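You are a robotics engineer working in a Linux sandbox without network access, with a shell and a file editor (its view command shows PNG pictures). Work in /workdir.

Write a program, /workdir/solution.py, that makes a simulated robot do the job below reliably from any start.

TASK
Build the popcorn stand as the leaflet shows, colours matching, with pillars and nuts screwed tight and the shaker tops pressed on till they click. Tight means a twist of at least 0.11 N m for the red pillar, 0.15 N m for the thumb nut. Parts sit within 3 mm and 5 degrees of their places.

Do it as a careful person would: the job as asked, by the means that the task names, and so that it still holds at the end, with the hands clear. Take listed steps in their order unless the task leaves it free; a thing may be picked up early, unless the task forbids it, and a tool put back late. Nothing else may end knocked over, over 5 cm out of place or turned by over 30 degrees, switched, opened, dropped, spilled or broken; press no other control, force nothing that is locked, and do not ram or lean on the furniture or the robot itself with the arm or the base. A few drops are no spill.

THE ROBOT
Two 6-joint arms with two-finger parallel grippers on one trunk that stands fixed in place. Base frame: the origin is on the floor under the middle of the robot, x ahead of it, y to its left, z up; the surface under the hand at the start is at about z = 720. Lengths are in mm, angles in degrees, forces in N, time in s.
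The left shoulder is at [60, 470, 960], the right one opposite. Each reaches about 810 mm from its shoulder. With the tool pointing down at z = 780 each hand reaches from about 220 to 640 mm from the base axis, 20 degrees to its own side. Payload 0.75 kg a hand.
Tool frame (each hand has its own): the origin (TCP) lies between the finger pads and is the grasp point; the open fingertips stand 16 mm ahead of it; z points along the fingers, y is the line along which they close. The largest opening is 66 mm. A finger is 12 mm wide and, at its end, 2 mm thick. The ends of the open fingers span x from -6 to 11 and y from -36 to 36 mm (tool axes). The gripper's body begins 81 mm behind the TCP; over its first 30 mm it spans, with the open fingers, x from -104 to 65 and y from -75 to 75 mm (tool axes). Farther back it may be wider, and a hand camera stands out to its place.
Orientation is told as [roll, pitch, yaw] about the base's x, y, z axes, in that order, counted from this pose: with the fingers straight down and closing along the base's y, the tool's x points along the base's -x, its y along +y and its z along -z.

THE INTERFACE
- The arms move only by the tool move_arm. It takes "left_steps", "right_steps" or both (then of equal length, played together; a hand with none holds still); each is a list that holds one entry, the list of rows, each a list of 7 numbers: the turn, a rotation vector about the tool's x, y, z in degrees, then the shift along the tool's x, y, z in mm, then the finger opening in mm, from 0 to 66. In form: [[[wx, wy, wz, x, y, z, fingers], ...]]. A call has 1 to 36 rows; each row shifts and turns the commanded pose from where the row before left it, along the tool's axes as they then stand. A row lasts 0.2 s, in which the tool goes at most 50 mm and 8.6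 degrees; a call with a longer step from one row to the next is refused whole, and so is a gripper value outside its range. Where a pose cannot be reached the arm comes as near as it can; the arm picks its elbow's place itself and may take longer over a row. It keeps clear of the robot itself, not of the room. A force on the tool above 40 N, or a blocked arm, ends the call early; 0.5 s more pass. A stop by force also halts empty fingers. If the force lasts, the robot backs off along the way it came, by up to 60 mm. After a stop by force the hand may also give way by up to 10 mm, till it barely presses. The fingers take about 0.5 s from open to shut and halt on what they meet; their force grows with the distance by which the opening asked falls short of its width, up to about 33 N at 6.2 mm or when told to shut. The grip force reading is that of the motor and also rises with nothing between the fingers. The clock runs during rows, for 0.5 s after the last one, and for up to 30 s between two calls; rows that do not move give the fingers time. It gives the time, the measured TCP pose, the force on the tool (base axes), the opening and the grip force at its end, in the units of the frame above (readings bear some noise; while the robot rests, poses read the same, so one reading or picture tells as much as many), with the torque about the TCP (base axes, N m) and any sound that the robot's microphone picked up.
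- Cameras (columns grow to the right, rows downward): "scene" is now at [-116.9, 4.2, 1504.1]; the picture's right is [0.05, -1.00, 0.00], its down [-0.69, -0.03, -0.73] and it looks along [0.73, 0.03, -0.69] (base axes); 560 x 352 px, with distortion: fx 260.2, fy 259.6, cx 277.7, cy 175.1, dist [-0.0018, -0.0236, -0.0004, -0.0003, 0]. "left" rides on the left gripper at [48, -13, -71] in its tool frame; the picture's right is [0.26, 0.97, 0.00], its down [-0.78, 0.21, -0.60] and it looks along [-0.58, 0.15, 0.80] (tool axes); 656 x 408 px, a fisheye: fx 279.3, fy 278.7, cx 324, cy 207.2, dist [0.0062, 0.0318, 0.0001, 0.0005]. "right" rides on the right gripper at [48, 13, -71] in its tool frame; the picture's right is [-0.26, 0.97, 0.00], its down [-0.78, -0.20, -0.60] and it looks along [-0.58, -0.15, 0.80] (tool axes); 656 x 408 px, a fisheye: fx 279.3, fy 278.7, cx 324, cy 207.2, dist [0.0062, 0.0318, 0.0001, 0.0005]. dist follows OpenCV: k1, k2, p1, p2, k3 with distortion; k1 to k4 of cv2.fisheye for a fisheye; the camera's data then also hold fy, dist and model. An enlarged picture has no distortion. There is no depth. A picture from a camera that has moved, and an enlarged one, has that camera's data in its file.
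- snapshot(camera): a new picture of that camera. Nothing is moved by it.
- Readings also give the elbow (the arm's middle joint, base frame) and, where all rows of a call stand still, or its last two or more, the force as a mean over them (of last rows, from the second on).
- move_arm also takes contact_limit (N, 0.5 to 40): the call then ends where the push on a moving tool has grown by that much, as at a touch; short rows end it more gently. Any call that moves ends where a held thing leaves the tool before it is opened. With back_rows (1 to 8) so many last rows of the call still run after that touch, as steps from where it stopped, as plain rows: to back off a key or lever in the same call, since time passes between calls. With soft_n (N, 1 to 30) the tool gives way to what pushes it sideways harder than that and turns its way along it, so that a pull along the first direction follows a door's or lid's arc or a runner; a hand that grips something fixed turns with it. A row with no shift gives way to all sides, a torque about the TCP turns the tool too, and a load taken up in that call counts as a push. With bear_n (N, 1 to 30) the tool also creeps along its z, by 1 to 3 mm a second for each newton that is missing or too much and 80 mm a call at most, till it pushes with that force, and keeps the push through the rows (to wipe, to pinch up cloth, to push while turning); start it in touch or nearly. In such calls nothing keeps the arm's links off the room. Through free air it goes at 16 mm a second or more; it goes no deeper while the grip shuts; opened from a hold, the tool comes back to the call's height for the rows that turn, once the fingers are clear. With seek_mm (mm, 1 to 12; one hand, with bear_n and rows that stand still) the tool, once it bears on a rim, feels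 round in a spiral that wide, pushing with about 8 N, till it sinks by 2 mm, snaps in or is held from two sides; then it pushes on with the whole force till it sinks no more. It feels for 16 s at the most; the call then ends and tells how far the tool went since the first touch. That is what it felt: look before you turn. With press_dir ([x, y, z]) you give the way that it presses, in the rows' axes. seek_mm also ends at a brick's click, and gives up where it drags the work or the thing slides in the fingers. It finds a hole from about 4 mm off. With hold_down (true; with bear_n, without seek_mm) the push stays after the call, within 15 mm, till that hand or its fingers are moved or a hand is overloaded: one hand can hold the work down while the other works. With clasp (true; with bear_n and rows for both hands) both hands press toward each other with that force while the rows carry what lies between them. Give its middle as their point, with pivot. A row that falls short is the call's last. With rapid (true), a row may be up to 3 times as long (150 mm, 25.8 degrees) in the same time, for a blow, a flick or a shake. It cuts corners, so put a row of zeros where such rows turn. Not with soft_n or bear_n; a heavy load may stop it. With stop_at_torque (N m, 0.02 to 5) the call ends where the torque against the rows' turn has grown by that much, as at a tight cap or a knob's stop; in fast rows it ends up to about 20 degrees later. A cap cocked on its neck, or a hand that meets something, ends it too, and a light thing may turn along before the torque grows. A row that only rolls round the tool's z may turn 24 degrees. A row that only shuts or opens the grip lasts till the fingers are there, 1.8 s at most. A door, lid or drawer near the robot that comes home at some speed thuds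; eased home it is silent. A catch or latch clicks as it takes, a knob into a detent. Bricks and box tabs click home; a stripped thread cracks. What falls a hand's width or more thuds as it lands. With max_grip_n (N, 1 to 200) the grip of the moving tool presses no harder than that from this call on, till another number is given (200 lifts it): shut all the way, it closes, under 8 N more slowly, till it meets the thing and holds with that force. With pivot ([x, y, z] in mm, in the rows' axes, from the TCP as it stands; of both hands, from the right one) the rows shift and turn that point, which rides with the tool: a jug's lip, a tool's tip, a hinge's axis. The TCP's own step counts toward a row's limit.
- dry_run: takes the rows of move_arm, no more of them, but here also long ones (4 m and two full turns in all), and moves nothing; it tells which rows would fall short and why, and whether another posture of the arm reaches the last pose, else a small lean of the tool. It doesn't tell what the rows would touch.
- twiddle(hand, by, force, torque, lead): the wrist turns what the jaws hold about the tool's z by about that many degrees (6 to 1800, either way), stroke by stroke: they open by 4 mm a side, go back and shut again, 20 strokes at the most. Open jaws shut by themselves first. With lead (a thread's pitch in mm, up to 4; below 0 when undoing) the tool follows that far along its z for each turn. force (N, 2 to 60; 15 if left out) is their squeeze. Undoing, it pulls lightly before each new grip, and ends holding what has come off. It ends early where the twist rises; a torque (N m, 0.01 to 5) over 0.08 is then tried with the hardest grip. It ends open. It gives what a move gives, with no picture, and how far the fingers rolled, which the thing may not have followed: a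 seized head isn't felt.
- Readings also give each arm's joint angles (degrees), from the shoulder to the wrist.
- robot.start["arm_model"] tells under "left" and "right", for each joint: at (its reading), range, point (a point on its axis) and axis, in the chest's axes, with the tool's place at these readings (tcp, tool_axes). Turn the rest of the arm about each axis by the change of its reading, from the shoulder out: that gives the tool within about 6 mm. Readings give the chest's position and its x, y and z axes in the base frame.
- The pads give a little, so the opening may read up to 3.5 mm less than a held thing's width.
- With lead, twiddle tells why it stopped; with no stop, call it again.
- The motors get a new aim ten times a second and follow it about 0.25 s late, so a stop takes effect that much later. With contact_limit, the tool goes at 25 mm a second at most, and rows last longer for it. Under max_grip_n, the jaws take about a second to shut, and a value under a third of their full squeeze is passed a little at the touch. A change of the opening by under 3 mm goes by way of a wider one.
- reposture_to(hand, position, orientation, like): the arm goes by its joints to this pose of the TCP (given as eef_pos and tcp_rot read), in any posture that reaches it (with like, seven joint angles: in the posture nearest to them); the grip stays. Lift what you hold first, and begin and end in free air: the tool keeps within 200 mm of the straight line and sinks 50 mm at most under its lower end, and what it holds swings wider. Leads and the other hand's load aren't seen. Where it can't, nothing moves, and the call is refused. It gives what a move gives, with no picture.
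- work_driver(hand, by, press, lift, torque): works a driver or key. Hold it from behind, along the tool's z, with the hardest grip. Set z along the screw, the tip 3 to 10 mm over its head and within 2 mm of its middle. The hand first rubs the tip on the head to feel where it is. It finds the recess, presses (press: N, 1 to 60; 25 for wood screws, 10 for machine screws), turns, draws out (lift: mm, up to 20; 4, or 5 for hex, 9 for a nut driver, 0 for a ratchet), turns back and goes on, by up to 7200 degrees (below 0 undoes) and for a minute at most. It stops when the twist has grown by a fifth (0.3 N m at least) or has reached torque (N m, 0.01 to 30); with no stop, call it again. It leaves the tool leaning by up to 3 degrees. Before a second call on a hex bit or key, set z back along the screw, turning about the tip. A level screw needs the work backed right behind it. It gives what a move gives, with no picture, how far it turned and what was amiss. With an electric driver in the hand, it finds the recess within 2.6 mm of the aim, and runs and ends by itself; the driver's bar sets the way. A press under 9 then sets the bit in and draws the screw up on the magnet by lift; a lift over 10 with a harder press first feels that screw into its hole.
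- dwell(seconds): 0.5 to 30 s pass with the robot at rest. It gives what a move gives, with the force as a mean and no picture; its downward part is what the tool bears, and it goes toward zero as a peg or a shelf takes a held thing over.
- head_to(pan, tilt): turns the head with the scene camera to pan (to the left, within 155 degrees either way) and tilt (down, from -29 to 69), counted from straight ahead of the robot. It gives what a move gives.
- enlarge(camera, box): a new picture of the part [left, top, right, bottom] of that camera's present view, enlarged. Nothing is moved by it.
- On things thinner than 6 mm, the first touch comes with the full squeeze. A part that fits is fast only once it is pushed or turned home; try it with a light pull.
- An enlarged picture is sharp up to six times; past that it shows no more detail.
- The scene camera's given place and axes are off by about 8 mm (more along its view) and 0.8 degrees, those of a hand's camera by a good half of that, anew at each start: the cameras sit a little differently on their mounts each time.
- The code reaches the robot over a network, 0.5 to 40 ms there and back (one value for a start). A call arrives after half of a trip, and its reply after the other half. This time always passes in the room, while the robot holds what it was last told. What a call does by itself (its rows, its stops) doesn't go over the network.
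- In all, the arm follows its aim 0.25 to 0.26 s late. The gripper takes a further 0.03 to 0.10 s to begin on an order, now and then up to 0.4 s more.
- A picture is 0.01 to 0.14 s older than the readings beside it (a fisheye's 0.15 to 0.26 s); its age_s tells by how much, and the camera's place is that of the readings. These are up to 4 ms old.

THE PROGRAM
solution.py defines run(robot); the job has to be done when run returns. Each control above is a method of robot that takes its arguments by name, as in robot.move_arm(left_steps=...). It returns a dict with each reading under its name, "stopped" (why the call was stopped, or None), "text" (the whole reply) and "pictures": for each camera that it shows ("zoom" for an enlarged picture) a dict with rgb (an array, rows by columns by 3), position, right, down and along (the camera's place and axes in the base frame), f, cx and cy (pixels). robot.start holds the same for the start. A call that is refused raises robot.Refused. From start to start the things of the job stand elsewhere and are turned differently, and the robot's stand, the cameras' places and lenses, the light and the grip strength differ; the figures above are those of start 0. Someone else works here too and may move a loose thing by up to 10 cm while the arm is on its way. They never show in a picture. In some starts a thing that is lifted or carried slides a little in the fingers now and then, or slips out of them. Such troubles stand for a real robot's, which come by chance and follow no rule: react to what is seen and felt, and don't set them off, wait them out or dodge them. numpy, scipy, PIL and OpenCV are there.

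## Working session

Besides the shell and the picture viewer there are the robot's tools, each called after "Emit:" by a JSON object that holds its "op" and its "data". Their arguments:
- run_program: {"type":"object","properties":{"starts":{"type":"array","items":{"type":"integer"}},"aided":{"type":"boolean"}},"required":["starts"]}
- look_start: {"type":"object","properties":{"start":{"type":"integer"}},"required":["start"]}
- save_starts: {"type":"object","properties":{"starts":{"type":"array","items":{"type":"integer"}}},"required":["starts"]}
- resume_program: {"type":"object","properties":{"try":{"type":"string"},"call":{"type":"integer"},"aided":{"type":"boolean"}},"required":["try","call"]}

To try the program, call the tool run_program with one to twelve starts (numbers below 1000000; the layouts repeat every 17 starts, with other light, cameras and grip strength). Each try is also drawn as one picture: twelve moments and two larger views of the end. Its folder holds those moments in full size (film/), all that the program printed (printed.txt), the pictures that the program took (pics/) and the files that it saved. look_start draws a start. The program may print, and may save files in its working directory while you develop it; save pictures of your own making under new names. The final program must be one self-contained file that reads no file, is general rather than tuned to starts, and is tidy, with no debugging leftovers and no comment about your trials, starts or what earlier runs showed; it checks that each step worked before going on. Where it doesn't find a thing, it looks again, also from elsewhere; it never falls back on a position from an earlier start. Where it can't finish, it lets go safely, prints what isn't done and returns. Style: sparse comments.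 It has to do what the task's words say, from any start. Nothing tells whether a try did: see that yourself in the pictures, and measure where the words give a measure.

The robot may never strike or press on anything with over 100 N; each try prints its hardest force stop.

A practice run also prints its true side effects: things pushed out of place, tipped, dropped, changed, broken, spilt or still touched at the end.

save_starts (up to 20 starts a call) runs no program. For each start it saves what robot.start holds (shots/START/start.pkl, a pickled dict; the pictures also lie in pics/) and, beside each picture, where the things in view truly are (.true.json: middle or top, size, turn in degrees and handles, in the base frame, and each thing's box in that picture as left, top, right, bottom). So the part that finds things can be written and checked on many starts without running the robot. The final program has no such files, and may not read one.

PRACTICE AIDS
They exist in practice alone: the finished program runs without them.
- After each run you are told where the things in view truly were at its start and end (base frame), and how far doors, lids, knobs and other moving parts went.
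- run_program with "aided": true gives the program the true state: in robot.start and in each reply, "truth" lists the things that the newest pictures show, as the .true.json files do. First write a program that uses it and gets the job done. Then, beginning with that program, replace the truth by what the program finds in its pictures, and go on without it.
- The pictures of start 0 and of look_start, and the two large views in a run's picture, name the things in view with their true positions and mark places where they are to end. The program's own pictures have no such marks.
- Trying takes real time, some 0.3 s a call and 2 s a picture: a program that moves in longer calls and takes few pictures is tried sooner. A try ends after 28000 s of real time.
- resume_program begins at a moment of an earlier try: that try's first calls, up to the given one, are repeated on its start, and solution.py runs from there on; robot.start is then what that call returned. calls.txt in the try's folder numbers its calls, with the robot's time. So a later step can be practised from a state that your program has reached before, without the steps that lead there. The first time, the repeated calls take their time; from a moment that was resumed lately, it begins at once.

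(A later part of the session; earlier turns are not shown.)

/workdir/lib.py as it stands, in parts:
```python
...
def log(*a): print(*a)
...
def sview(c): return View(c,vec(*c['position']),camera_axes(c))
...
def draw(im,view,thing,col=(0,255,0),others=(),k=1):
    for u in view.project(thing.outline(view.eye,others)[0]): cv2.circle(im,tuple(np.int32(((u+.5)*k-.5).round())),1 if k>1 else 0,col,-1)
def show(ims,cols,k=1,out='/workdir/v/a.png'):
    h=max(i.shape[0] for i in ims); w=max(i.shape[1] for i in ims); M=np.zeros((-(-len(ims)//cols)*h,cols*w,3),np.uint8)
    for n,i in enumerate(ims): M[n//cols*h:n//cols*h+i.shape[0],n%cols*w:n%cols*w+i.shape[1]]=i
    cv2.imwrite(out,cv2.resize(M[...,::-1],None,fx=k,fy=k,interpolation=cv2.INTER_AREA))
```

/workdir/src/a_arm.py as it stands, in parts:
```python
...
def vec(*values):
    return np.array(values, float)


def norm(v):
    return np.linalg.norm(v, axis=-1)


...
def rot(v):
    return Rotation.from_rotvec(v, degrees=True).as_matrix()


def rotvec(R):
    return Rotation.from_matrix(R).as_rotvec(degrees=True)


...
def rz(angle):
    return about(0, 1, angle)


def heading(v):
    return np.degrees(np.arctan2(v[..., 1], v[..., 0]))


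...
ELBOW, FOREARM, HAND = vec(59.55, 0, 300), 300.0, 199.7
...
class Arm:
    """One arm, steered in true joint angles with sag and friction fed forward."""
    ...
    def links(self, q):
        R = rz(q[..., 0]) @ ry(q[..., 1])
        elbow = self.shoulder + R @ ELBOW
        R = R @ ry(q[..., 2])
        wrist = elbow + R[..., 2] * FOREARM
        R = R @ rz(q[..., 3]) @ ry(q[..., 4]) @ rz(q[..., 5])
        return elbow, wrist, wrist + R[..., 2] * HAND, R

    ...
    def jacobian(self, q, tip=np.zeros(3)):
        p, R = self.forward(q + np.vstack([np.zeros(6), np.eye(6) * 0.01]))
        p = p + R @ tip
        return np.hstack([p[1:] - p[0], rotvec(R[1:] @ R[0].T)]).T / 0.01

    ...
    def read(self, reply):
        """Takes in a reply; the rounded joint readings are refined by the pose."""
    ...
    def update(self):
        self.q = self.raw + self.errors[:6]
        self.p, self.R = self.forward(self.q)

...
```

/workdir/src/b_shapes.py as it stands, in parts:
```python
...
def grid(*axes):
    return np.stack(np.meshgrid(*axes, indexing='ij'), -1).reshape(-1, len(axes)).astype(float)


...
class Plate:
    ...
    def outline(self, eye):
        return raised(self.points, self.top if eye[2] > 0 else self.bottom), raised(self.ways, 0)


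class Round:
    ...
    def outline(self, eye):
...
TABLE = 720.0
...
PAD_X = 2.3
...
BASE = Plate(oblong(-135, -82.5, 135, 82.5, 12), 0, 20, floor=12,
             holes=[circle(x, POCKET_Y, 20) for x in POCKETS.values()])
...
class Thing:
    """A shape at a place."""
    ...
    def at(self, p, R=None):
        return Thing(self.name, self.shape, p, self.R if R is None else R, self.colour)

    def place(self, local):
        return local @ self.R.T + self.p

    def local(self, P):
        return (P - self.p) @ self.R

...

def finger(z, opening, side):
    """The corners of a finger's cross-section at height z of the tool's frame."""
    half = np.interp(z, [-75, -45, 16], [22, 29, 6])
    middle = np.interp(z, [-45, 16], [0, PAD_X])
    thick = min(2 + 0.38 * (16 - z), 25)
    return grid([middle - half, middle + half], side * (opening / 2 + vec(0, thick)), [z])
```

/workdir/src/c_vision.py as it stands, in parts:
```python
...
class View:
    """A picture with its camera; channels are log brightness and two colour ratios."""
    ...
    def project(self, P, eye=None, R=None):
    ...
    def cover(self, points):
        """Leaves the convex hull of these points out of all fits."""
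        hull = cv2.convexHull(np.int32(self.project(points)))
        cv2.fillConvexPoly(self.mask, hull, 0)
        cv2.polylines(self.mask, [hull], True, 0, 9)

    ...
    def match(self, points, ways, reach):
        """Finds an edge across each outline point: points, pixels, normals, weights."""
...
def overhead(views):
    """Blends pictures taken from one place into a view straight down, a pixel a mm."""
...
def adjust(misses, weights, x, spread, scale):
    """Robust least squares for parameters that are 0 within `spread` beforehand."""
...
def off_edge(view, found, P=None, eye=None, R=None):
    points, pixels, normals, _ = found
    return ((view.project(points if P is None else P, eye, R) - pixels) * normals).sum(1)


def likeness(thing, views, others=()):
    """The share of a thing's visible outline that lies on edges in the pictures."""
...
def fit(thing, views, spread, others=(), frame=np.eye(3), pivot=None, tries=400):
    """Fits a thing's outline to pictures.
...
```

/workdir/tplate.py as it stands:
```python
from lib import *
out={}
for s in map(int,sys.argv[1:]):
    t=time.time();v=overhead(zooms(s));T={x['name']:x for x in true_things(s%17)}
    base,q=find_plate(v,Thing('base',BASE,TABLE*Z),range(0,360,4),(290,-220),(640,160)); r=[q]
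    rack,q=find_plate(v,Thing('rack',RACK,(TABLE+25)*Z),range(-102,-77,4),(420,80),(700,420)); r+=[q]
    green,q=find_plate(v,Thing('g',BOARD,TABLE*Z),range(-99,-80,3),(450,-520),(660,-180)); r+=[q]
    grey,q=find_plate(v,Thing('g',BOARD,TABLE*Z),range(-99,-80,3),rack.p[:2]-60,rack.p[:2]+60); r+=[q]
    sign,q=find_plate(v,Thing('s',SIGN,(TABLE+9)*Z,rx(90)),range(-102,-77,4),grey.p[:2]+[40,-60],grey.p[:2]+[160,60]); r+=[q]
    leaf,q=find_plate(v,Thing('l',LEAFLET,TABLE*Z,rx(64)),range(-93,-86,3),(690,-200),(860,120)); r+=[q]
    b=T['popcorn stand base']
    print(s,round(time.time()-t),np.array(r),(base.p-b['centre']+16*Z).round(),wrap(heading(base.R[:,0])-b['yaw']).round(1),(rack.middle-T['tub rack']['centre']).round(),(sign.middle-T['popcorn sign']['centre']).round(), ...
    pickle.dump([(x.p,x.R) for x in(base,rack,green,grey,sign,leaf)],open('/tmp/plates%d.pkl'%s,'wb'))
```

```bash
cd /workdir && cat >> src/c_vision.py <<'E'


def hand_view(arm, picture):
    view = View(picture, *arm.camera(arm.raw, arm.errors))
    for side in (-1, 1):
        for z in range(16, -64, -10):
            view.cover(finger(vec(z + 1, z - 10), arm.width, side) @ arm.R.T + arm.p)
    return view


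def calibrate(arms, shots, top, base):
    """Fits the errors of both arms and of the scene camera to their pictures of the base.

    Gives the base, the scene camera's error and the likeness in each hand picture.
    """
    spread = np.r_[np.tile([2, 2, 2, 3, 3, 3, 4, 4, 4, 0.6, 0.6, 0.01], 2),
                   8, 8, 8, 0.8, 0.8, 0.8, 30, 30, 1, 0.03, 0.03, 3]
    views, told = [view for _, _, view in shots] + [top], (top.eye, top.R)
    seen = [fit(base, [view], (12, 12, 12, 3, 3, 3), pivot=view.eye) for view in views[:-1]]
    seen.append((base, 1))
    level = base.at(vec(*base.p[:2], TABLE), rz(heading(base.R[:, 0])))

    def cameras(x):
        hands = [arm.camera(raw, x[12 * arms.index(arm):][:12]) for arm, raw, _ in shots]
        return hands + [(told[0] + x[24:27], rot(x[27:30]) @ told[1])]

    def placed(x):
        return level.at(level.p + x[30:33], rot(x[33:]) @ level.R)

    x = np.zeros(36)
    for reach, scales in ((1.5, (40, 15, 6, 2, 1)), (4, (1,)), (2, (0.5,)), (1.5, (0.4,))):
        found = [view.match(*pose.outline(view.eye), reach) for view, (pose, _) in zip(views, seen)]
        points = [pose.local(f[0]) for f, (pose, _) in zip(found, seen)]
        weights = np.concatenate([f[3] * score ** 2 for f, (_, score) in zip(found, seen)])

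        def misses(x):
            now = placed(x)
            return np.concatenate([off_edge(view, f, now.place(P), *camera)
                                   for view, f, P, camera in zip(views, found, points, cameras(x))])
        for scale in scales:
            x = adjust(misses, weights, x, spread, scale)
        for view, camera in zip(views, cameras(x)):
            view.eye, view.R = camera
        log('   calib', vec(*[s for _, s in seen]))
        seen = [(placed(x), likeness(placed(x), [view])) for view in views]
    for arm, errors in zip(arms, x[:24].reshape(2, 12)):
        arm.errors = errors
        arm.update()
        log('   errors', errors)
    log('   scene', x[24:30])
    return placed(x), x[24:30], vec(*[score for _, score in seen[:-1]])
E
python - <<'E'
s=open('src/b_shapes.py').read()
s=s[:s.index("def finger(")]+'''def finger(heights, opening, side, across=(-1, 1)):
    """Points on a finger's two faces at these heights of the tool's frame."""
    u, v, z = grid(across, (0, 1), heights).T
    x = np.interp(z, [-45, 16], [0, PAD_X]) + u * np.interp(z, [-75, -45, 16], [22, 29, 6])
    return np.c_[x, side * (opening / 2 + v * np.minimum(2 + 0.38 * (16 - z), 25)), z]
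'''
open('src/b_shapes.py','w').write(s)
E
cat > tcal.py <<'E'
from lib import *
for s in map(int,sys.argv[1:]):
    D=pickle.load(open('runs/025_start%d/d.pkl'%s,'rb'));rob=types.SimpleNamespace(start=D['start'])
    arms=[Arm(rob,'left'),Arm(rob,'right')];v=overhead([sview(c) for c in D['zooms']])
    base=Thing('base',BASE,*pickle.load(open('/tmp/plates%d.pkl'%s,'rb'))[0]);shots=[];t=time.time()
    for side,raw,c,_ in D['cal']:
        A=arms[side=='right'];A.raw=raw;A.update();shots.append((A,raw,hand_view(A,c)))
    base,e,sc=calibrate(arms,shots,v,base);b=[x for x in D['truth'] if 'base' in x['name']][0]
    print(s,round(time.time()-t),sc,base.p,heading(base.R[:,0]).round(2),b['centre'],b['yaw'])
    ims=[]
    for _,_,w in shots[::3]:
        im=np.uint8(w.rgb*w.mask[...,None]+(1-w.mask[...,None])*(w.rgb*.7+[70,0,70]));draw(im,w,base);ims.append(im)
    if s==46: show(ims,3,.7)
E
export OMP_NUM_THREADS=1 OPENBLAS_NUM_THREADS=1; python tcal.py 46 47 48 > /tmp/o1 2>&1 & python tcal.py 49 50 > /tmp/o2 2>&1; wait; cat /tmp/o1 /tmp/o2 | awk '/calib/{n++; if(n%4!=1) next} {print}'
```

```text
   calib [0.43 0.83 0.88 0.78 0.89 0.8  0.82 0.82 0.87 0.8  0.91 0.84 0.86 0.86 0.88 0.87 0.82 0.85 1.  ]
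   errors [-0.9   0.41 -0.39  1.99 -0.11 -0.13  1.64  5.24 -8.19  0.48 -0.23 -0.  ]
   errors [ 1.36  0.11  0.15 -3.63 -0.52 -1.32 -5.94  2.66  8.74 -0.1  -0.64 -0.  ]
   scene [  5.45  -6.25 -12.29   0.26  -0.54  -0.59]
46 4 [0.83 0.81 0.88 0.76 0.88 0.63 0.44 0.83 0.81 0.76 0.78 0.79 0.83 0.73 0.84 0.84 0.85 0.82] [444.03 -15.73 719.83] 93.67 [445.0, -15.0, 736.0] 94.0
   calib [0.8  0.81 0.8  0.8  0.78 0.8  0.56 0.83 0.85 0.84 0.77 0.85 0.86 0.83 0.81 0.83 0.89 0.8  1.  ]
   errors [-1.54  0.48 -0.49  3.61  0.07  1.38  0.02 -7.16  1.79  0.1   0.48  0.  ]
   errors [-0.71  0.06 -0.35  1.71  1.62  0.56 -3.2   0.96  1.22 -0.75 -0.12 -0.  ]
   scene [-0.23 -4.12 -9.22  0.32  0.3  -0.16]
47 3 [0.64 0.83 0.82 0.76 0.73 0.79 0.84 0.83 0.43 0.76 0.76 0.78 0.88 0.82 0.72 0.81 0.87 0.78] [551.34 -10.68 719.55] -82.55 [553.0, -9.0, 736.0] -82.0
   calib [0.9  0.86 0.89 0.81 0.87 0.88 0.88 0.89 0.94 0.81 0.73 0.74 0.82 0.78 0.8  0.84 0.81 0.85 1.  ]
   errors [ 0.6   0.11 -0.14 -2.5  -2.59  0.09 -2.8   0.59  0.88 -0.08  0.05  0.  ]
   errors [-0.43  0.34 -0.54  0.28 -0.52 -2.03 -2.68  2.98  4.16 -0.21 -0.16 -0.  ]
   scene [ 9.79 -3.97 -2.07  0.02  0.32 -0.3 ]
48 4 [0.92 0.79 0.88 0.74 0.85 0.89 0.86 0.9  0.88 0.77 0.63 0.7  0.79 0.73 0.76 0.81 0.81 0.84] [564.18  -7.1  719.18] -85.37 [557.0, -3.0, 736.0] -85.0
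   calib [0.9  0.92 0.92 0.94 0.9  0.91 0.91 0.92 0.94 0.82 0.87 0.85 0.87 0.87 0.88 0.91 0.87 0.88 1.  ]
   errors [ 0.19  0.48 -0.5   1.27 -1.11 -3.58 -2.3  -1.73 -1.04 -0.35  0.03 -0.  ]
   errors [-1.29  0.7  -0.9   4.85 -2.46  0.57  0.88 -1.38 -8.34 -0.38 -0.05  0.  ]
   scene [1.38 1.09 2.54 1.18 0.66 0.06]
49 3 [0.49 0.93 0.92 0.93 0.84 0.9  0.91 0.91 0.93 0.69 0.87 0.79 0.47 0.68 0.86 0.13 0.73 0.87] [563.13 -82.32 718.93] -91.74 [553.0, -88.0, 736.0] -92.0
   calib [0.82 0.91 0.86 0.88 0.77 0.88 0.86 0.8  0.87 0.88 0.87 0.9  0.86 0.85 0.91 0.9  0.74 0.78 1.  ]
   errors [-0.45 -0.24  0.76  1.48 -0.66 -0.55 -5.5   4.92  1.05 -0.18  0.08 -0.  ]
   errors [ 0.24 -0.03  0.38 -0.67 -0.37 -0.32  1.05  2.72  4.75 -0.01 -0.38 -0.  ]
   scene [-8.39  2.59 -7.08 -0.42  0.71 -0.33]
50 3 [0.75 0.9  0.85 0.86 0.77 0.88 0.81 0.6  0.76 0.87 0.82 0.89 0.85 0.84 0.87 0.89 0.72 0.8 ] [472.85 -11.91 718.76] -5.75 [475.0, -12.0, 736.0] -6.0
```

View /workdir/v/a.png

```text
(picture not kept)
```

```bash
cd /workdir && cat > tcal2.py <<'E'
from lib import *
def load(s):
    f='/tmp/cal%d.pkl'%s
    D=pickle.load(open('runs/025_start%d/d.pkl'%s,'rb'));rob=types.SimpleNamespace(start=D['start'])
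    arms=[Arm(rob,'left'),Arm(rob,'right')];b=[x for x in D['truth'] if 'base' in x['name']][0]
    base=Thing('base',BASE,vec(*b['centre'][:2],720),rz(b['yaw']));out=[];prev={}
    for side,raw,c,_ in D['cal']:
        A=arms[side=='right'];d=np.sign(raw-A.raw);A.raw=raw;A.update();v=hand_view(A,c)
        pose,sc=fit(base,[v],(12,12,12,3,3,3),pivot=v.eye);fd=v.match(*pose.outline(v.eye),1.5)
        if sc>.65: out.append((A,raw,d,v,fd,pose.local(fd[0]),pose))
    return base,arms,out
def grav(A,q):
    e,w,p,R=A.links(q);c=w+R[:,2]*90;ax=A.jacobian(q)[3:].T
    t=lambda o,P,m:np.cross(P-o,-Z*m)/100
    s=A.shoulder
    return vec(0,ax[1]@(t(s,c,1)+t(s,(e+w)/2,1)+t(s,(s+e)/2,1))/10,ax[2]@(t(e,c,1)+t(e,(e+w)/2,1))/5,ax[3]@t(w,c,1),ax[4]@t(w,c,1),ax[5]@t(w,c-R[:,0]*100,1))
G=dict(f=[12],c=[13,14],comp=[16,17,18,19,20],gsign=[24,25,26],dirn=list(range(27,33)),scale=list(range(33,39)),tilt=[39,40],sh=[41,42,43])
if __name__=='__main__':
  for s in map(int,sys.argv[2:]):
    base,arms,out=load(s)
    for A in arms:
        O=[o for o in out if o[0] is A];g=[grav(A,o[1]) for o in O];w=np.concatenate([o[4][3] for o in O])
        def res(x):
            r=[]
            for (A,raw,d,v,fd,P,_),gg in zip(O,g):
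                e,R=A.camera(raw+x[15:21]*gg+x[21:27]*np.tanh(gg*20)+x[27:33]*d+x[33:39]*(raw-[-45*A.sign,30,80,0,50,0])/100,x[:12]);T=rot([*x[39:41],0])
                uv=(v.project(base.place(P),T@(e-A.shoulder)+A.shoulder+x[41:44],T@R)-v.centre)*(1+x[12]/100)+v.centre+x[13:15]
                r.append(((uv-fd[1])*fd[2]).sum(1))
            return np.concatenate(r)
        cost=lambda r:round(float((w*np.log1p((r/.4)**2)).sum()/w.sum()),3)
        print(s,A.side,len(O),'perview',cost(np.concatenate([off_edge(o[3],o[4]) for o in O])))
        for name in sys.argv[1].split(','):
            free=list(range(11))+[i for k in name.split('+') if k for i in G[k]]
            def f(y):
                x=np.zeros(44);x[free]=y;return res(x)
            y=np.zeros(len(free))
            for sc in(20,5,1,.4,.4): y=adjust(f,w,y,np.full(len(y),5.),sc)
            print('   %-10s'%name,cost(f(y)),y[:11].round(1),y[11:])
E
export OMP_NUM_THREADS=1 OPENBLAS_NUM_THREADS=1; python tcal2.py ,f+c,comp,gsign,dirn,scale,tilt+sh 46 > /tmp/o1 2>&1 & python tcal2.py ,f+c,comp,gsign,dirn,scale,tilt+sh 49 > /tmp/o2 2>&1; wait; cat /tmp/o1 /tmp/o2
```

```text
46 left 9 perview 0.524
              0.868 [-0.8  0.4 -0.4  1.9 -0.1 -0.3  1.4  5.7 -8.5  0.6 -0.2] []
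   f+c        0.849 [-0.8  0.4 -0.4  1.9 -0.1 -0.7  0.9  6.6 -7.5 -0.3 -0.2] [-0.39  4.92  1.22]
   comp       0.775 [-0.8  0.6  0.4  1.9 -0.  -0.3  1.7  6.2 -7.9  0.7 -0.2] [-0.28 -0.97  0.18 -0.08 -0.15]
   gsign      0.822 [-0.8  0.4 -0.4  1.9 -0.1 -0.3  1.4  5.7 -8.7  0.6 -0.2] [-0.03 -0.07  0.07]
   dirn       0.77 [-0.7  0.4 -0.4  1.8 -0.1 -0.2  2.   5.6 -8.4  0.7 -0.3] [ 0.06 -0.03  0.04  0.06 -0.05 -0.07]
   scale      0.781 [-0.7  0.3 -0.5  1.9  0.1 -0.2  1.   6.  -7.4  0.7 -0.1] [ 0.19  0.54  0.73 -0.29  0.4   0.05]
   tilt+sh    0.79 [-0.4  0.  -0.2  1.9 -0.  -0.   1.6  5.4 -8.7  0.5 -0.2] [ 0.19 -0.   -2.94 -3.29 -1.44]
46 right 9 perview 0.543
              0.88 [ 1.4  0.1  0.  -3.7 -0.6 -1.5 -6.   2.4  9.1 -0.1 -0.6] []
   f+c        0.867 [ 1.4  0.1  0.1 -3.6 -0.6 -1.2 -5.7  1.7  8.1  0.6 -0.6] [ 0.35 -4.04  1.47]
   comp       0.818 [ 1.4  0.6  0.1 -3.7 -0.5 -1.5 -6.4  2.3  7.3 -0.2 -0.5] [-0.08 -0.41 -0.31  0.16  0.15]
   gsign      0.8 [ 1.4  0.6 -0.3 -3.7 -0.5 -1.5 -6.   2.7  6.9 -0.1 -0.6] [-0.24 -0.    0.17]
   dirn       0.844 [ 1.4  0.2 -0.1 -3.7 -0.5 -1.5 -6.   2.6  8.7 -0.1 -0.6] [-0.02 -0.05  0.02 -0.03  0.01 -0.  ]
   scale      0.787 [ 1.4  0.5 -0.2 -3.7 -0.6 -1.5 -5.9  2.9  7.  -0.  -0.6] [-0.51 -0.26 -0.14  0.14 -0.16 -0.04]
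   tilt+sh    0.632 [ 1.6  0.8 -0.1 -3.6 -0.5 -1.2 -6.1  3.9  8.2  0.1 -0.6] [-0.03 -0.84  0.27  0.52 -0.85]
49 left 9 perview 0.29
              0.694 [-0.7  0.6 -0.6  1.2 -0.9 -4.  -2.5 -0.2 -4.3 -0.   0.1] []
   f+c        0.686 [-0.7  0.6 -0.6  1.2 -0.9 -4.1 -1.9 -0.1 -6.1 -0.3  0.1] [0.58 1.84 1.07]
   comp       0.567 [-0.6 -0.1 -0.3  1.2 -1.  -4.1 -1.8 -1.4 -4.8 -0.2  0. ] [ 0.69 -0.27 -0.25 -0.1  -0.01]
   gsign      0.692 [-0.7  0.7 -0.7  1.3 -0.9 -4.  -2.4 -0.2 -4.5 -0.   0.1] [-0.03 -0.02  0.02]
   dirn       0.6 [-0.7  0.5 -0.4  1.3 -0.9 -3.9 -2.3 -1.  -3.6 -0.2  0.1] [ 0.04  0.03  0.03  0.05  0.03 -0.11]
   scale      0.48 [-0.6  0.6 -0.5  1.2 -1.2 -4.  -1.6 -1.3 -4.9 -0.2 -0. ] [-0.49 -0.35 -0.56 -0.01 -0.01 -0.06]
   tilt+sh    0.494 [-0.3  1.4 -0.9  1.3 -1.1 -3.7 -1.9 -1.4 -2.7 -0.3  0. ] [-0.38 -0.26 -5.4  -1.47  2.76]
49 right 8 perview 0.32
              1.934 [ -1.2  -0.1   0.6   4.8  -2.6   1.    6.    0.5 -13.7  -0.3  -0.4] []
   f+c        2.029 [ -1.2   0.9  -0.4   5.1  -2.4   1.2  11.9  -2.2 -19.2   0.4  -0.1] [ 1.16 -6.59 -2.96]
   comp       1.555 [-1.1 -2.3  0.6  4.8 -2.8  0.9  3.9 -2.6 -6.8 -0.7 -0.3] [ 0.94  1.25  1.95  0.19 -0.23]
   gsign      1.778 [ -1.2  -0.5   0.7   4.9  -2.5   0.6   5.2  -3.9 -11.6  -1.   -0.3] [ 0.67  0.15 -0.4 ]
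   dirn       1.424 [ -1.1  -0.    0.7   4.9  -2.2   0.5   4.8  -0.1 -12.   -0.6  -0.4] [ 0.16  0.4   0.11 -0.11  0.28  0.49]
   scale      1.264 [-1.  -1.3  1.4  4.8 -2.2  1.   1.4 -2.  -6.5 -0.5 -0.3] [ 2.17  0.93 -0.1  -0.52  0.77  0.11]
   tilt+sh    1.119 [-0.8 -0.7 -0.7  4.8 -2.4  1.5  0.5 -2.1 -6.3 -0.6 -0.1] [-1.3   0.77 -7.23 -8.19  5.59]
```

```bash
cd /workdir && python - <<'E'
from tcal2 import *
for s in (46,47,48,49,50):
    D=pickle.load(open('runs/025_start%d/d.pkl'%s,'rb'));st=D['start'];A=Arm(types.SimpleNamespace(start=st),'right')
    print(s,st['chest position'],st['chest axes'][0],A.p-st['right_eef_pos'],(st['pictures']['right']['position']-A.p)@A.R,rotvec(A.mount),[st['pictures']['right'][k] for k in('f','cx','cy','dist')],[c['age_s'] for _,_,c,_ in D['cal']][:3])
for s,k in((49,1),(48,0),(48,1)):
    base,arms,out=load(s);A=arms[k];O=[o for o in out if o[0] is A];w=np.concatenate([o[4][3] for o in O])
    def res(x): return np.concatenate([off_edge(v,fd,base.place(P),*A.camera(raw+x[12+6*i:18+6*i],x[:12])) for i,(A,raw,d,v,fd,P,_) in enumerate(O)])
    x=np.zeros(12+6*len(O))
    for sc in(20,5,1,.4,.4): x=adjust(res,w,x,np.r_[[5]*9,.5,.5,.01,[.5]*(6*len(O))],sc)
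    print(s,k,x[:12])
    for i,o in enumerate(O): print(o[1].round(),o[2].astype(int),x[12+6*i:18+6*i],grav(A,o[1])[1:].round(1))
E
grep -A12 'cands' runs/025_start49/log.txt | tail -14 | cut -c1-200
```

```text
46 [0.1, 0.1, 960.1] [1.0, 0.0004, 0.0] [-0.04 -0.02  0.03] [ 49.41  13.61 -70.44] [-25.7  -33.35 100.82] [279.3, 324.0, 207.2, array([0.01, 0.03, 0.  , 0.  ])] [0.234, 0.23, 0.214]
47 [0.1, 0.1, 959.9] [1.0, 0.0, 0.0] [-0.05 -0.03 -0.03] [ 49.05  12.3  -70.26] [-25.72 -33.4  100.81] [279.3, 324.0, 207.2, array([0.01, 0.03, 0.  , 0.  ])] [0.208, 0.184, 0.208]
48 [0.3, -0.1, 960.1] [1.0, 0.0, 0.0] [-0.01 -0.06 -0.01] [ 49.48  12.49 -70.5 ] [-25.73 -33.39 100.85] [279.3, 324.0, 207.2, array([0.01, 0.03, 0.  , 0.  ])] [0.196, 0.196, 0.204]
49 [-0.2, -0.2, 960.1] [1.0, 0.0, 0.0] [0.04 0.02 0.07] [ 47.73  13.54 -70.41] [-25.66 -33.41 100.72] [279.3, 324.0, 207.2, array([0.01, 0.03, 0.  , 0.  ])] [0.23, 0.239, 0.233]
50 [-0.1, -0.1, 960.0] [1.0, 0.0, 0.0] [ 0.07  0.02 -0.01] [ 48.22  11.54 -70.68] [-25.71 -33.41 100.89] [279.3, 324.0, 207.2, array([0.01, 0.03, 0.  , 0.  ])] [0.181, 0.188, 0.179]
49 1 [-0.91 -2.43  2.36  5.   -2.44  1.08  0.1  -1.14 -1.51 -0.62 -0.22  0.  ]
[  58.   10.  119.  -88.   25. -131.] [ 1 -1  1 -1 -1  1] [ 0.68 -0.03 -0.08  0.1   0.31  0.11] [ 0.7  0.8  0.3 -0.2  0.7]
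[  34.    4.  116.  -10.   18. -118.] [-1 -1 -1  1 -1  1] [-0.27  0.03 -0.39 -0.34  0.01 -0.16] [ 0.6  0.9  0.   0.6 -0.5]
[ 66.  54.  34. -46. 107. -83.] [ 1  1 -1 -1  1  1] [0.31 0.22 0.24 0.58 0.27 0.61] [ 1.1  0.8  0.6 -0.2  0.1]
[39. 32. 73. -0. 65. -4.] [-1 -1  1  1 -1  1] [-0.28 -0.1   0.36 -0.33 -0.14  0.01] [ 1.   0.9  0.   0.2 -0. ]
[ 23.   8. 115.  60.  26.  90.] [-1 -1  1  1 -1  1] [-0.45 -0.26  0.   -0.45 -0.05 -0.38] [ 0.7  0.9 -0.3  0.1  0.1]
[ 28.  57.  28.  24.  88. 142.] [ 1  1 -1 -1  1  1] [-0.57 -0.06 -0.41  0.03 -0.65 -0.62] [ 1.2  0.9 -0.4  0.1 -0.3]
[ 55.  13. 103. -41.  25. 147.] [ 1 -1  1 -1 -1  1] [ 0.4  -0.07 -0.01  0.05  0.17  0.09] [0.8 0.9 0.2 0.4 0.7]
[ 56.  46.  44. -37.  78. 156.] [ 1  1 -1  1  1  1] [0.17 0.25 0.31 0.41 0.06 0.35] [1.1 0.9 0.5 0.2 0.6]
48 0 [ 0.28 -1.23  1.72 -2.4  -2.75 -0.65 -4.62 -0.01  0.66  0.01  0.07  0.  ]
[ -22.   53.   47.  -55.   75. -146.] [ 1  1 -1 -1 -1 -1] [ 0.21  0.17  0.09 -0.18 -0.15  0.53] [ 1.1  0.9  0.7 -0.   0.7]
[ -66.   55.   36.   32.   74. -144.] [-1  1 -1  1 -1  1] [-0.11  0.01  0.3  -0.23  0.09 -0.28] [ 1.2  0.9 -0.5  0.2 -0.6]
[ -63.   25.   96.   61.   25. -139.] [ 1 -1  1  1 -1  1] [-0.16  0.01 -0.14 -0.02  0.18 -0.2 ] [ 0.9  0.9 -0.3  0.1 -0.7]
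[ -28.   12.  118.  -83.   22. -101.] [ 1 -1  1 -1 -1  1] [-0.02 -0.02 -0.47  0.15 -0.25  0.2 ] [ 0.7  0.8  0.3 -0.1  0.3]
[-47.  33.  74.  14.  55. -17.] [-1  1 -1  1  1  1] [-0.1  -0.31  0.47  0.35  0.03 -0.2 ] [ 1.   0.9 -0.2  0.3  0.1]
[-70.  56.  37.  51.  95.  80.] [-1  1 -1  1  1  1] [ 0.01 -0.05  0.2  -0.39  0.25 -0.13] [ 1.1  0.9 -0.7 -0.1  0. ]
[-69.  25.  99.  69.  44. 110.] [ 1 -1  1  1 -1  1] [-0.15  0.15 -0.39 -0.04  0.12 -0.08] [ 0.9  0.8 -0.5 -0.2 -0.4]
[-34.  19.  95.   2.  25. 153.] [ 1 -1 -1 -1 -1  1] [ 0.23  0.07 -0.2   0.14 -0.2   0.12] [ 0.9  0.9 -0.   0.6  0.3]
[-39.  54.  34. -14.  66. 154.] [-1  1 -1 -1  1  1] [ 0.1  -0.05  0.15  0.2  -0.08  0.04] [1.2 1.  0.2 0.4 0.4]
48 1 [ 0.1  -0.03  0.09  0.39 -0.71 -1.92 -2.6   2.09  3.09 -0.14 -0.04 -0.  ]
[  73.   47.   55.  -51.   66. -162.] [ 1  1 -1 -1 -1 -1] [-0.07 -0.21  0.07  0.08  0.06  0.04] [1.1 0.9 0.6 0.1 0.7]
[  46.   19.   98.  -10.   19. -162.] [-1 -1  1  1 -1  1] [-0.12  0.41 -0.23  0.1  -0.28 -0.1 ] [ 0.8  0.9  0.   0.6 -0.1]
[  20.   24.   92.   42.   41. -146.] [-1  1 -1  1  1  1] [ 0.24 -0.13  0.12 -0.37 -0.05  0.1 ] [ 0.9  0.9 -0.4  0.2 -0.6]
[  60.   13.  117.  -79.   23. -110.] [ 1 -1  1 -1 -1  1] [-0.23 -0.07 -0.17  0.07 -0.16 -0.02] [ 0.7  0.8  0.3 -0.1  0.4]
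[  25.   54.   32.   21.   89. -109.] [-1  1 -1  1  1  1] [-0.01 -0.03  0.14  0.06  0.35 -0.1 ] [ 1.1  0.9 -0.3  0.1 -0.2]
[48. 34. 69. -5. 64. -5.] [ 1 -1  1 -1 -1  1] [ 0.13 -0.14  0.04  0.18  0.02  0.07] [ 1.   0.9  0.1  0.2 -0.1]
[ 68.  55.  32. -36.  77. 123.] [ 1  1 -1 -1  1  1] [ 0.04 -0.04  0.04 -0.1  -0.07  0.1 ] [1.2 0.9 0.5 0.2 0.5]
[ 32.  16. 100.  35.  26. 159.] [-1 -1  1  1 -1  1] [ 0.05  0.11 -0.13 -0.12  0.05 -0.05] [ 0.8  0.9 -0.2  0.4 -0.3]
[ 26.  58.  35.  46.  74. 160.] [-1  1 -1  1  1  1] [-0.04  0.11  0.11  0.1   0.08 -0.04] [ 1.2  0.9 -0.6  0.1 -0.6]
--
cands 622
lowest 926.808320431961
    . r run<<module> 26 t 51.5 p [ 528.9 -286.   925.3] z [15.9 32.8] q6 -159 F [-7.  -1.3  1.6] T [-0.05  0.09  0.13] w 66.0 0.1  
lowest 883.8166267339541
    . r run<<module> 22 t 56.4 p [ 388.3 -106.9  942.1] z [41.6 21. ] q6 -131 F [ 3.7  7.1 -2.4] T [-0.04 -0.03 -0.21] w 66.0 0.0  
lowest 937.6082201201195
    . r run<<module> 16 t 60.1 p [ 461.3 -215.8  962.3] z [34.  18.9] q6 -118 F [ 3.2  1.5 -3.8] T [-0.08  0.18 -0.04] w 66.0 0.1  
lowest 946.7909270992432
    . r run<<module> 12 t 63.0 p [400.3 -51.1 958.2] z [ 29.2 -31.1] q6 -83 F [ -6.6 -15.6  -2.3] T [0.16 0.02 0.15] w 66.0 0.1  
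lowest 909.6060471914313
    . r run<<module> 20 t 67.5 p [ 476.5 -137.1  908.7] z [7.9 5.9] q6 -4 F [10.8  7.6 -1.2] T [-0.12  0.02  0.03] w 66.0 0.0  
lowest 909.2763848729151
    . r run<<module> 25 t 73.1 p [ 469.6 -210.9  953.1] z [24.8 34.4] q6 90 F [ 8.3  3.7 -1.5] T [0.   0.07 0.19] w 66.0 0.0  
```

```bash
cd /workdir && cat > tcal3.py <<'E'
from tcal2 import *
names=['o%d'%i for i in range(1,7)]+['mx','my','mz','mrx','mry']+[f'{k}{j}' for j in range(1,7) for k in('tx','ty','tz','rx','ry','rz')]+[f'{k}{j}' for k in('sc','sq','g','dir','gs') for j in range(1,7)]+['f','cx','cy','k']+[f'{k}{j}' for k in('sin','cos') for j in range(1,7)]
def cam(A,raw,d,g,x):
    u=(raw-[-45*A.sign,30,80,0,50,0])/100;e=x[47:77].reshape(5,6);q=raw+x[:6]+e[0]*u+e[1]*u*u+e[2]*g+e[3]*d+e[4]*np.tanh(20*g)+x[81:87]*np.sin(np.radians(raw))+x[87:93]*np.cos(np.radians(raw))
    p=A.shoulder.copy();R=np.eye(3)
    for j,(f,l) in enumerate(((rz,0*Z),(ry,ELBOW),(ry,300*Z),(rz,0*Z),(ry,0*Z),(rz,HAND*Z))):
        k=x[11+6*j:17+6*j];p=p+R@k[:3]
        if k[3:].any(): R=R@rot(k[3:])
        R=R@f(q[j]);p=p+R@l
    return p+R@(vec(48.05,-12.73*A.sign,-70.95)+x[6:9]),R@rot([x[9],x[10],0])@A.mount
if __name__=='__main__':
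  S=[]
  for s in range(46,51):
    base,arms,out=load(s)
    for A in arms:
        O=[o for o in out if o[0] is A];g=[grav(A,o[1]) for o in O];ref=[o[3].project(o[4][0]) for o in O]
        def res(x):
            r=[]
            for (A,raw,d,v,fd,P,_),gg,uv0 in zip(O,g,ref):
                uv=v.project(base.place(P),*cam(A,raw,d,gg,x))-v.centre
                uv=uv*(1+x[77]/100+x[80]/100*(norm(uv)[:,None]/279)**2)+v.centre+x[78:80]
                r.append(((uv-uv0)*fd[2]).sum(1)*fd[3]**.5)
            return np.concatenate(r)
        x=np.zeros(len(names));x[:11]=adjust(lambda y:res(np.r_[y,x[11:]]),1,x[:11],np.full(11,9.),99)
        r=res(x);J=np.array([res(x+e*1e-3)-r for e in np.eye(len(x))]).T/1e-3;S.append((s,A.side,x,r,J))
  pickle.dump(S,open('/tmp/lin.pkl','wb'))
E
python tcal3.py; cat > /tmp/t.py <<'E'
from tcal3 import *
S=pickle.load(open('/tmp/lin.pkl','rb'))
def sol(d,F):
    J=d[4][:,F];y=np.linalg.solve(J.T@J+.02*np.eye(len(F)),-J.T@d[3]);return np.sqrt(np.mean((d[3]+J@y)**2)),y+d[2][F]
F=list(range(11));print(np.array([sol(d,F)[0] for d in S]))
for it in range(8):
    c=sorted((np.mean([np.log(sol(d,F+[i])[0]) for d in S]),i) for i in range(len(names)) if i not in F)
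    F.append(c[0][1]);print([(names[i],round(float(np.exp(v)),3)) for v,i in c[:5]],np.array([sol(d,F)[0] for d in S]))
print([names[i] for i in F[:17]])
for d in S: print(d[0],d[1][0],sol(d,F[:17])[1].round(1))
E
python - < /tmp/t.py
```

```text
[0.48 0.4  0.44 0.41 0.93 0.48 0.39 1.93 0.45 0.46]
[('tx1', 0.434), ('tx2', 0.472), ('sc5', 0.478), ('cos5', 0.48), ('ty1', 0.482)] [0.48 0.34 0.44 0.35 0.31 0.34 0.3  1.76 0.4  0.45]
[('ry1', 0.406), ('ty1', 0.407), ('cos4', 0.408), ('sq4', 0.408), ('gs4', 0.409)] [0.47 0.22 0.44 0.34 0.31 0.33 0.29 1.7  0.35 0.43]
[('ty1', 0.38), ('sq3', 0.381), ('sin3', 0.382), ('ty3', 0.383), ('ty4', 0.383)] [0.43 0.22 0.38 0.28 0.28 0.32 0.29 1.6  0.35 0.42]
[('gs4', 0.352), ('sq3', 0.357), ('sin3', 0.357), ('dir4', 0.358), ('sq2', 0.36)] [0.4  0.22 0.26 0.28 0.28 0.32 0.27 1.29 0.35 0.42]
[('sq3', 0.331), ('sin3', 0.331), ('rx6', 0.333), ('ty5', 0.334), ('ty6', 0.334)] [0.35 0.22 0.25 0.27 0.24 0.3  0.24 1.25 0.33 0.42]
[('sq5', 0.309), ('dir3', 0.311), ('ty4', 0.314), ('ty3', 0.314), ('ty2', 0.314)] [0.33 0.22 0.25 0.26 0.24 0.29 0.2  0.91 0.33 0.41]
[('dir3', 0.291), ('dir4', 0.292), ('rx6', 0.294), ('rx1', 0.295), ('rx3', 0.295)] [0.31 0.22 0.22 0.25 0.24 0.28 0.17 0.8  0.31 0.41]
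[('dir4', 0.272), ('rx4', 0.275), ('rx1', 0.275), ('rx5', 0.277), ('sq1', 0.278)] [0.31 0.21 0.2  0.23 0.24 0.26 0.13 0.77 0.31 0.38]
['o1', 'o2', 'o3', 'o4', 'o5', 'o6', 'mx', 'my', 'mz', 'mrx', 'mry', 'tx1', 'ry1', 'ty1', 'gs4', 'sq3', 'sq5']
46 l [-0.4  0.4 -0.2  1.9 -0.1 -0.1  2.1  4.9 -9.1  0.5 -0.2 -2.1 -0.2 -4.3  0.1  0.5  0.9]
46 r [ 1.6  0.8 -0.1 -3.6 -0.5 -1.2 -6.   3.7  8.2  0.1 -0.6  0.7 -0.7  0.5  0.   0.2 -0. ]
47 l [-1.   0.4 -0.4  3.7  0.   1.4 -0.3 -6.7  3.1  0.2  0.5 -4.  -0.2 -3.   0.2 -0.3  0.2]
47 r [-0.3 -0.4 -0.3  1.7  1.7  0.3 -3.6  0.2  1.1 -0.9 -0.   6.3  0.5 -3.  -0.   0.4 -0.5]
48 l [ 0.9 -0.2  0.  -2.5 -2.6  0.1 -2.6  0.9  1.1 -0.   0.  -9.   0.1  1.6  0.   0.5 -0.2]
48 r [ 0.  -0.1 -0.5  0.3 -0.5 -2.1 -2.7  2.4  3.9 -0.4 -0.1 -2.2  0.5 -0.7 -0.1  0.5 -0.7]
49 l [-0.3  0.3 -0.2  1.2 -1.1 -3.8 -2.1 -1.6 -2.1 -0.3  0.  -4.5 -0.2 -2.9  0.1  0.9 -1.2]
49 r [ -3.9  -2.9   2.3   4.9  -3.   -2.2  -0.8  -2.9  -4.8  -0.1   0.6 -18.2   1.1  20.9   0.8  -3.8   4.3]
50 l [-0.7  0.1  0.7  1.4 -0.7 -0.6 -5.5  3.7  1.5 -0.4  0.   2.6 -0.5  1.1  0.  -0.2  0.1]
50 r [-0.   0.1  0.2 -0.7 -0.3 -0.3  0.2  2.9  4.6  0.  -0.3 -1.  -0.2  1.2 -0.1  0.3 -0.3]
```

```bash
cd /workdir && cat > /tmp/t.py <<'E'
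from tcal3 import *
S=pickle.load(open('/tmp/lin.pkl','rb'));d=S[7]
base,arms,out=load(49);O=[o for o in out if o[0] is arms[1]];idx=np.concatenate([[i]*len(o[5]) for i,o in enumerate(O)])
F=list(range(16))
for k in range(len(O)):
    m=idx!=k;J=d[4][m][:,F];y=np.linalg.solve(J.T@J+.02*np.eye(len(F)),-J.T@d[3][m]);print(k,np.sqrt(np.mean((d[3][m]+J@y)**2)).round(2),(y+d[2][F]).round(1))
ims=[]
for o in O:
    im=o[3].rgb.copy();draw(im,o[3],o[6],k=1.001);ims.append(im[:300,120:540])
show(ims,4,.8)
D=pickle.load(open('runs/025_start49/d.pkl','rb'));print([[t['centre']+[t['yaw']] for t in c[3] if 'base' in t['name']] for c in D['cal'][9:]])
E
python - < /tmp/t.py
```

```text
0 1.69 [ -3.1  -1.9   0.9   5.3  -2.7  -1.1   2.1   0.9  -9.6   0.1   0.2 -14.5  12.5  -0.5  -0.6   1. ]
1 1.22 [ -4.1  -6.7   2.1   5.2  -2.3  -2.   -5.7  -1.   -9.9  -0.1   1.9 -19.2  23.2  -6.3  -2.5   3.3]
2 1.24 [ -3.4  -1.9   0.7   5.   -2.5  -1.6   5.4  -0.1 -11.2   0.2  -0.3 -14.   14.6  -3.8   0.1   1.5]
3 1.53 [ -3.4  -2.    0.9   5.3  -2.7  -1.    2.9   7.5  -7.2   1.    0.1 -19.7  15.7  -1.1  -0.7   0.7]
4 1.65 [ -3.   -1.5   0.5   5.4  -2.7  -1.1   2.4  -0.5 -10.1  -0.2   0.2 -14.8  10.4   0.5  -0.5   1. ]
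5 0.23 [-0.7 -1.1 -0.6  4.8 -2.4  1.5  0.4 -2.5 -5.7 -0.7 -0.1 -6.7 -8.6  5.8 -1.5  0.9]
6 1.61 [ -3.9  -0.3   0.2   5.1  -2.6  -2.    3.6   0.5 -10.8   0.2   0.  -20.8  17.6   0.6   0.5   0.7]
7 1.6 [ -2.6  -3.    1.    5.2  -2.5  -0.6   3.7   0.2  -9.7  -0.1  -0.  -10.7  10.5  -0.9  -1.3   1.6]
[[[553.0, -88.0, 736.0, -92.0]], [[553.0, -88.0, 736.0, -92.0]], [[553.0, -88.0, 736.0, -92.0]], [[553.0, -88.0, 736.0, -92.0]], [[553.0, -88.0, 736.0, -92.0]], [[553.0, -88.0, 736.0, -92.0]], [[553.0, -88.0, 736.0, -92.0]], [[553.0, -88.0, 736.0, -92.0]], [[553.0, -88.0, 736.0, -92.0]]]
```

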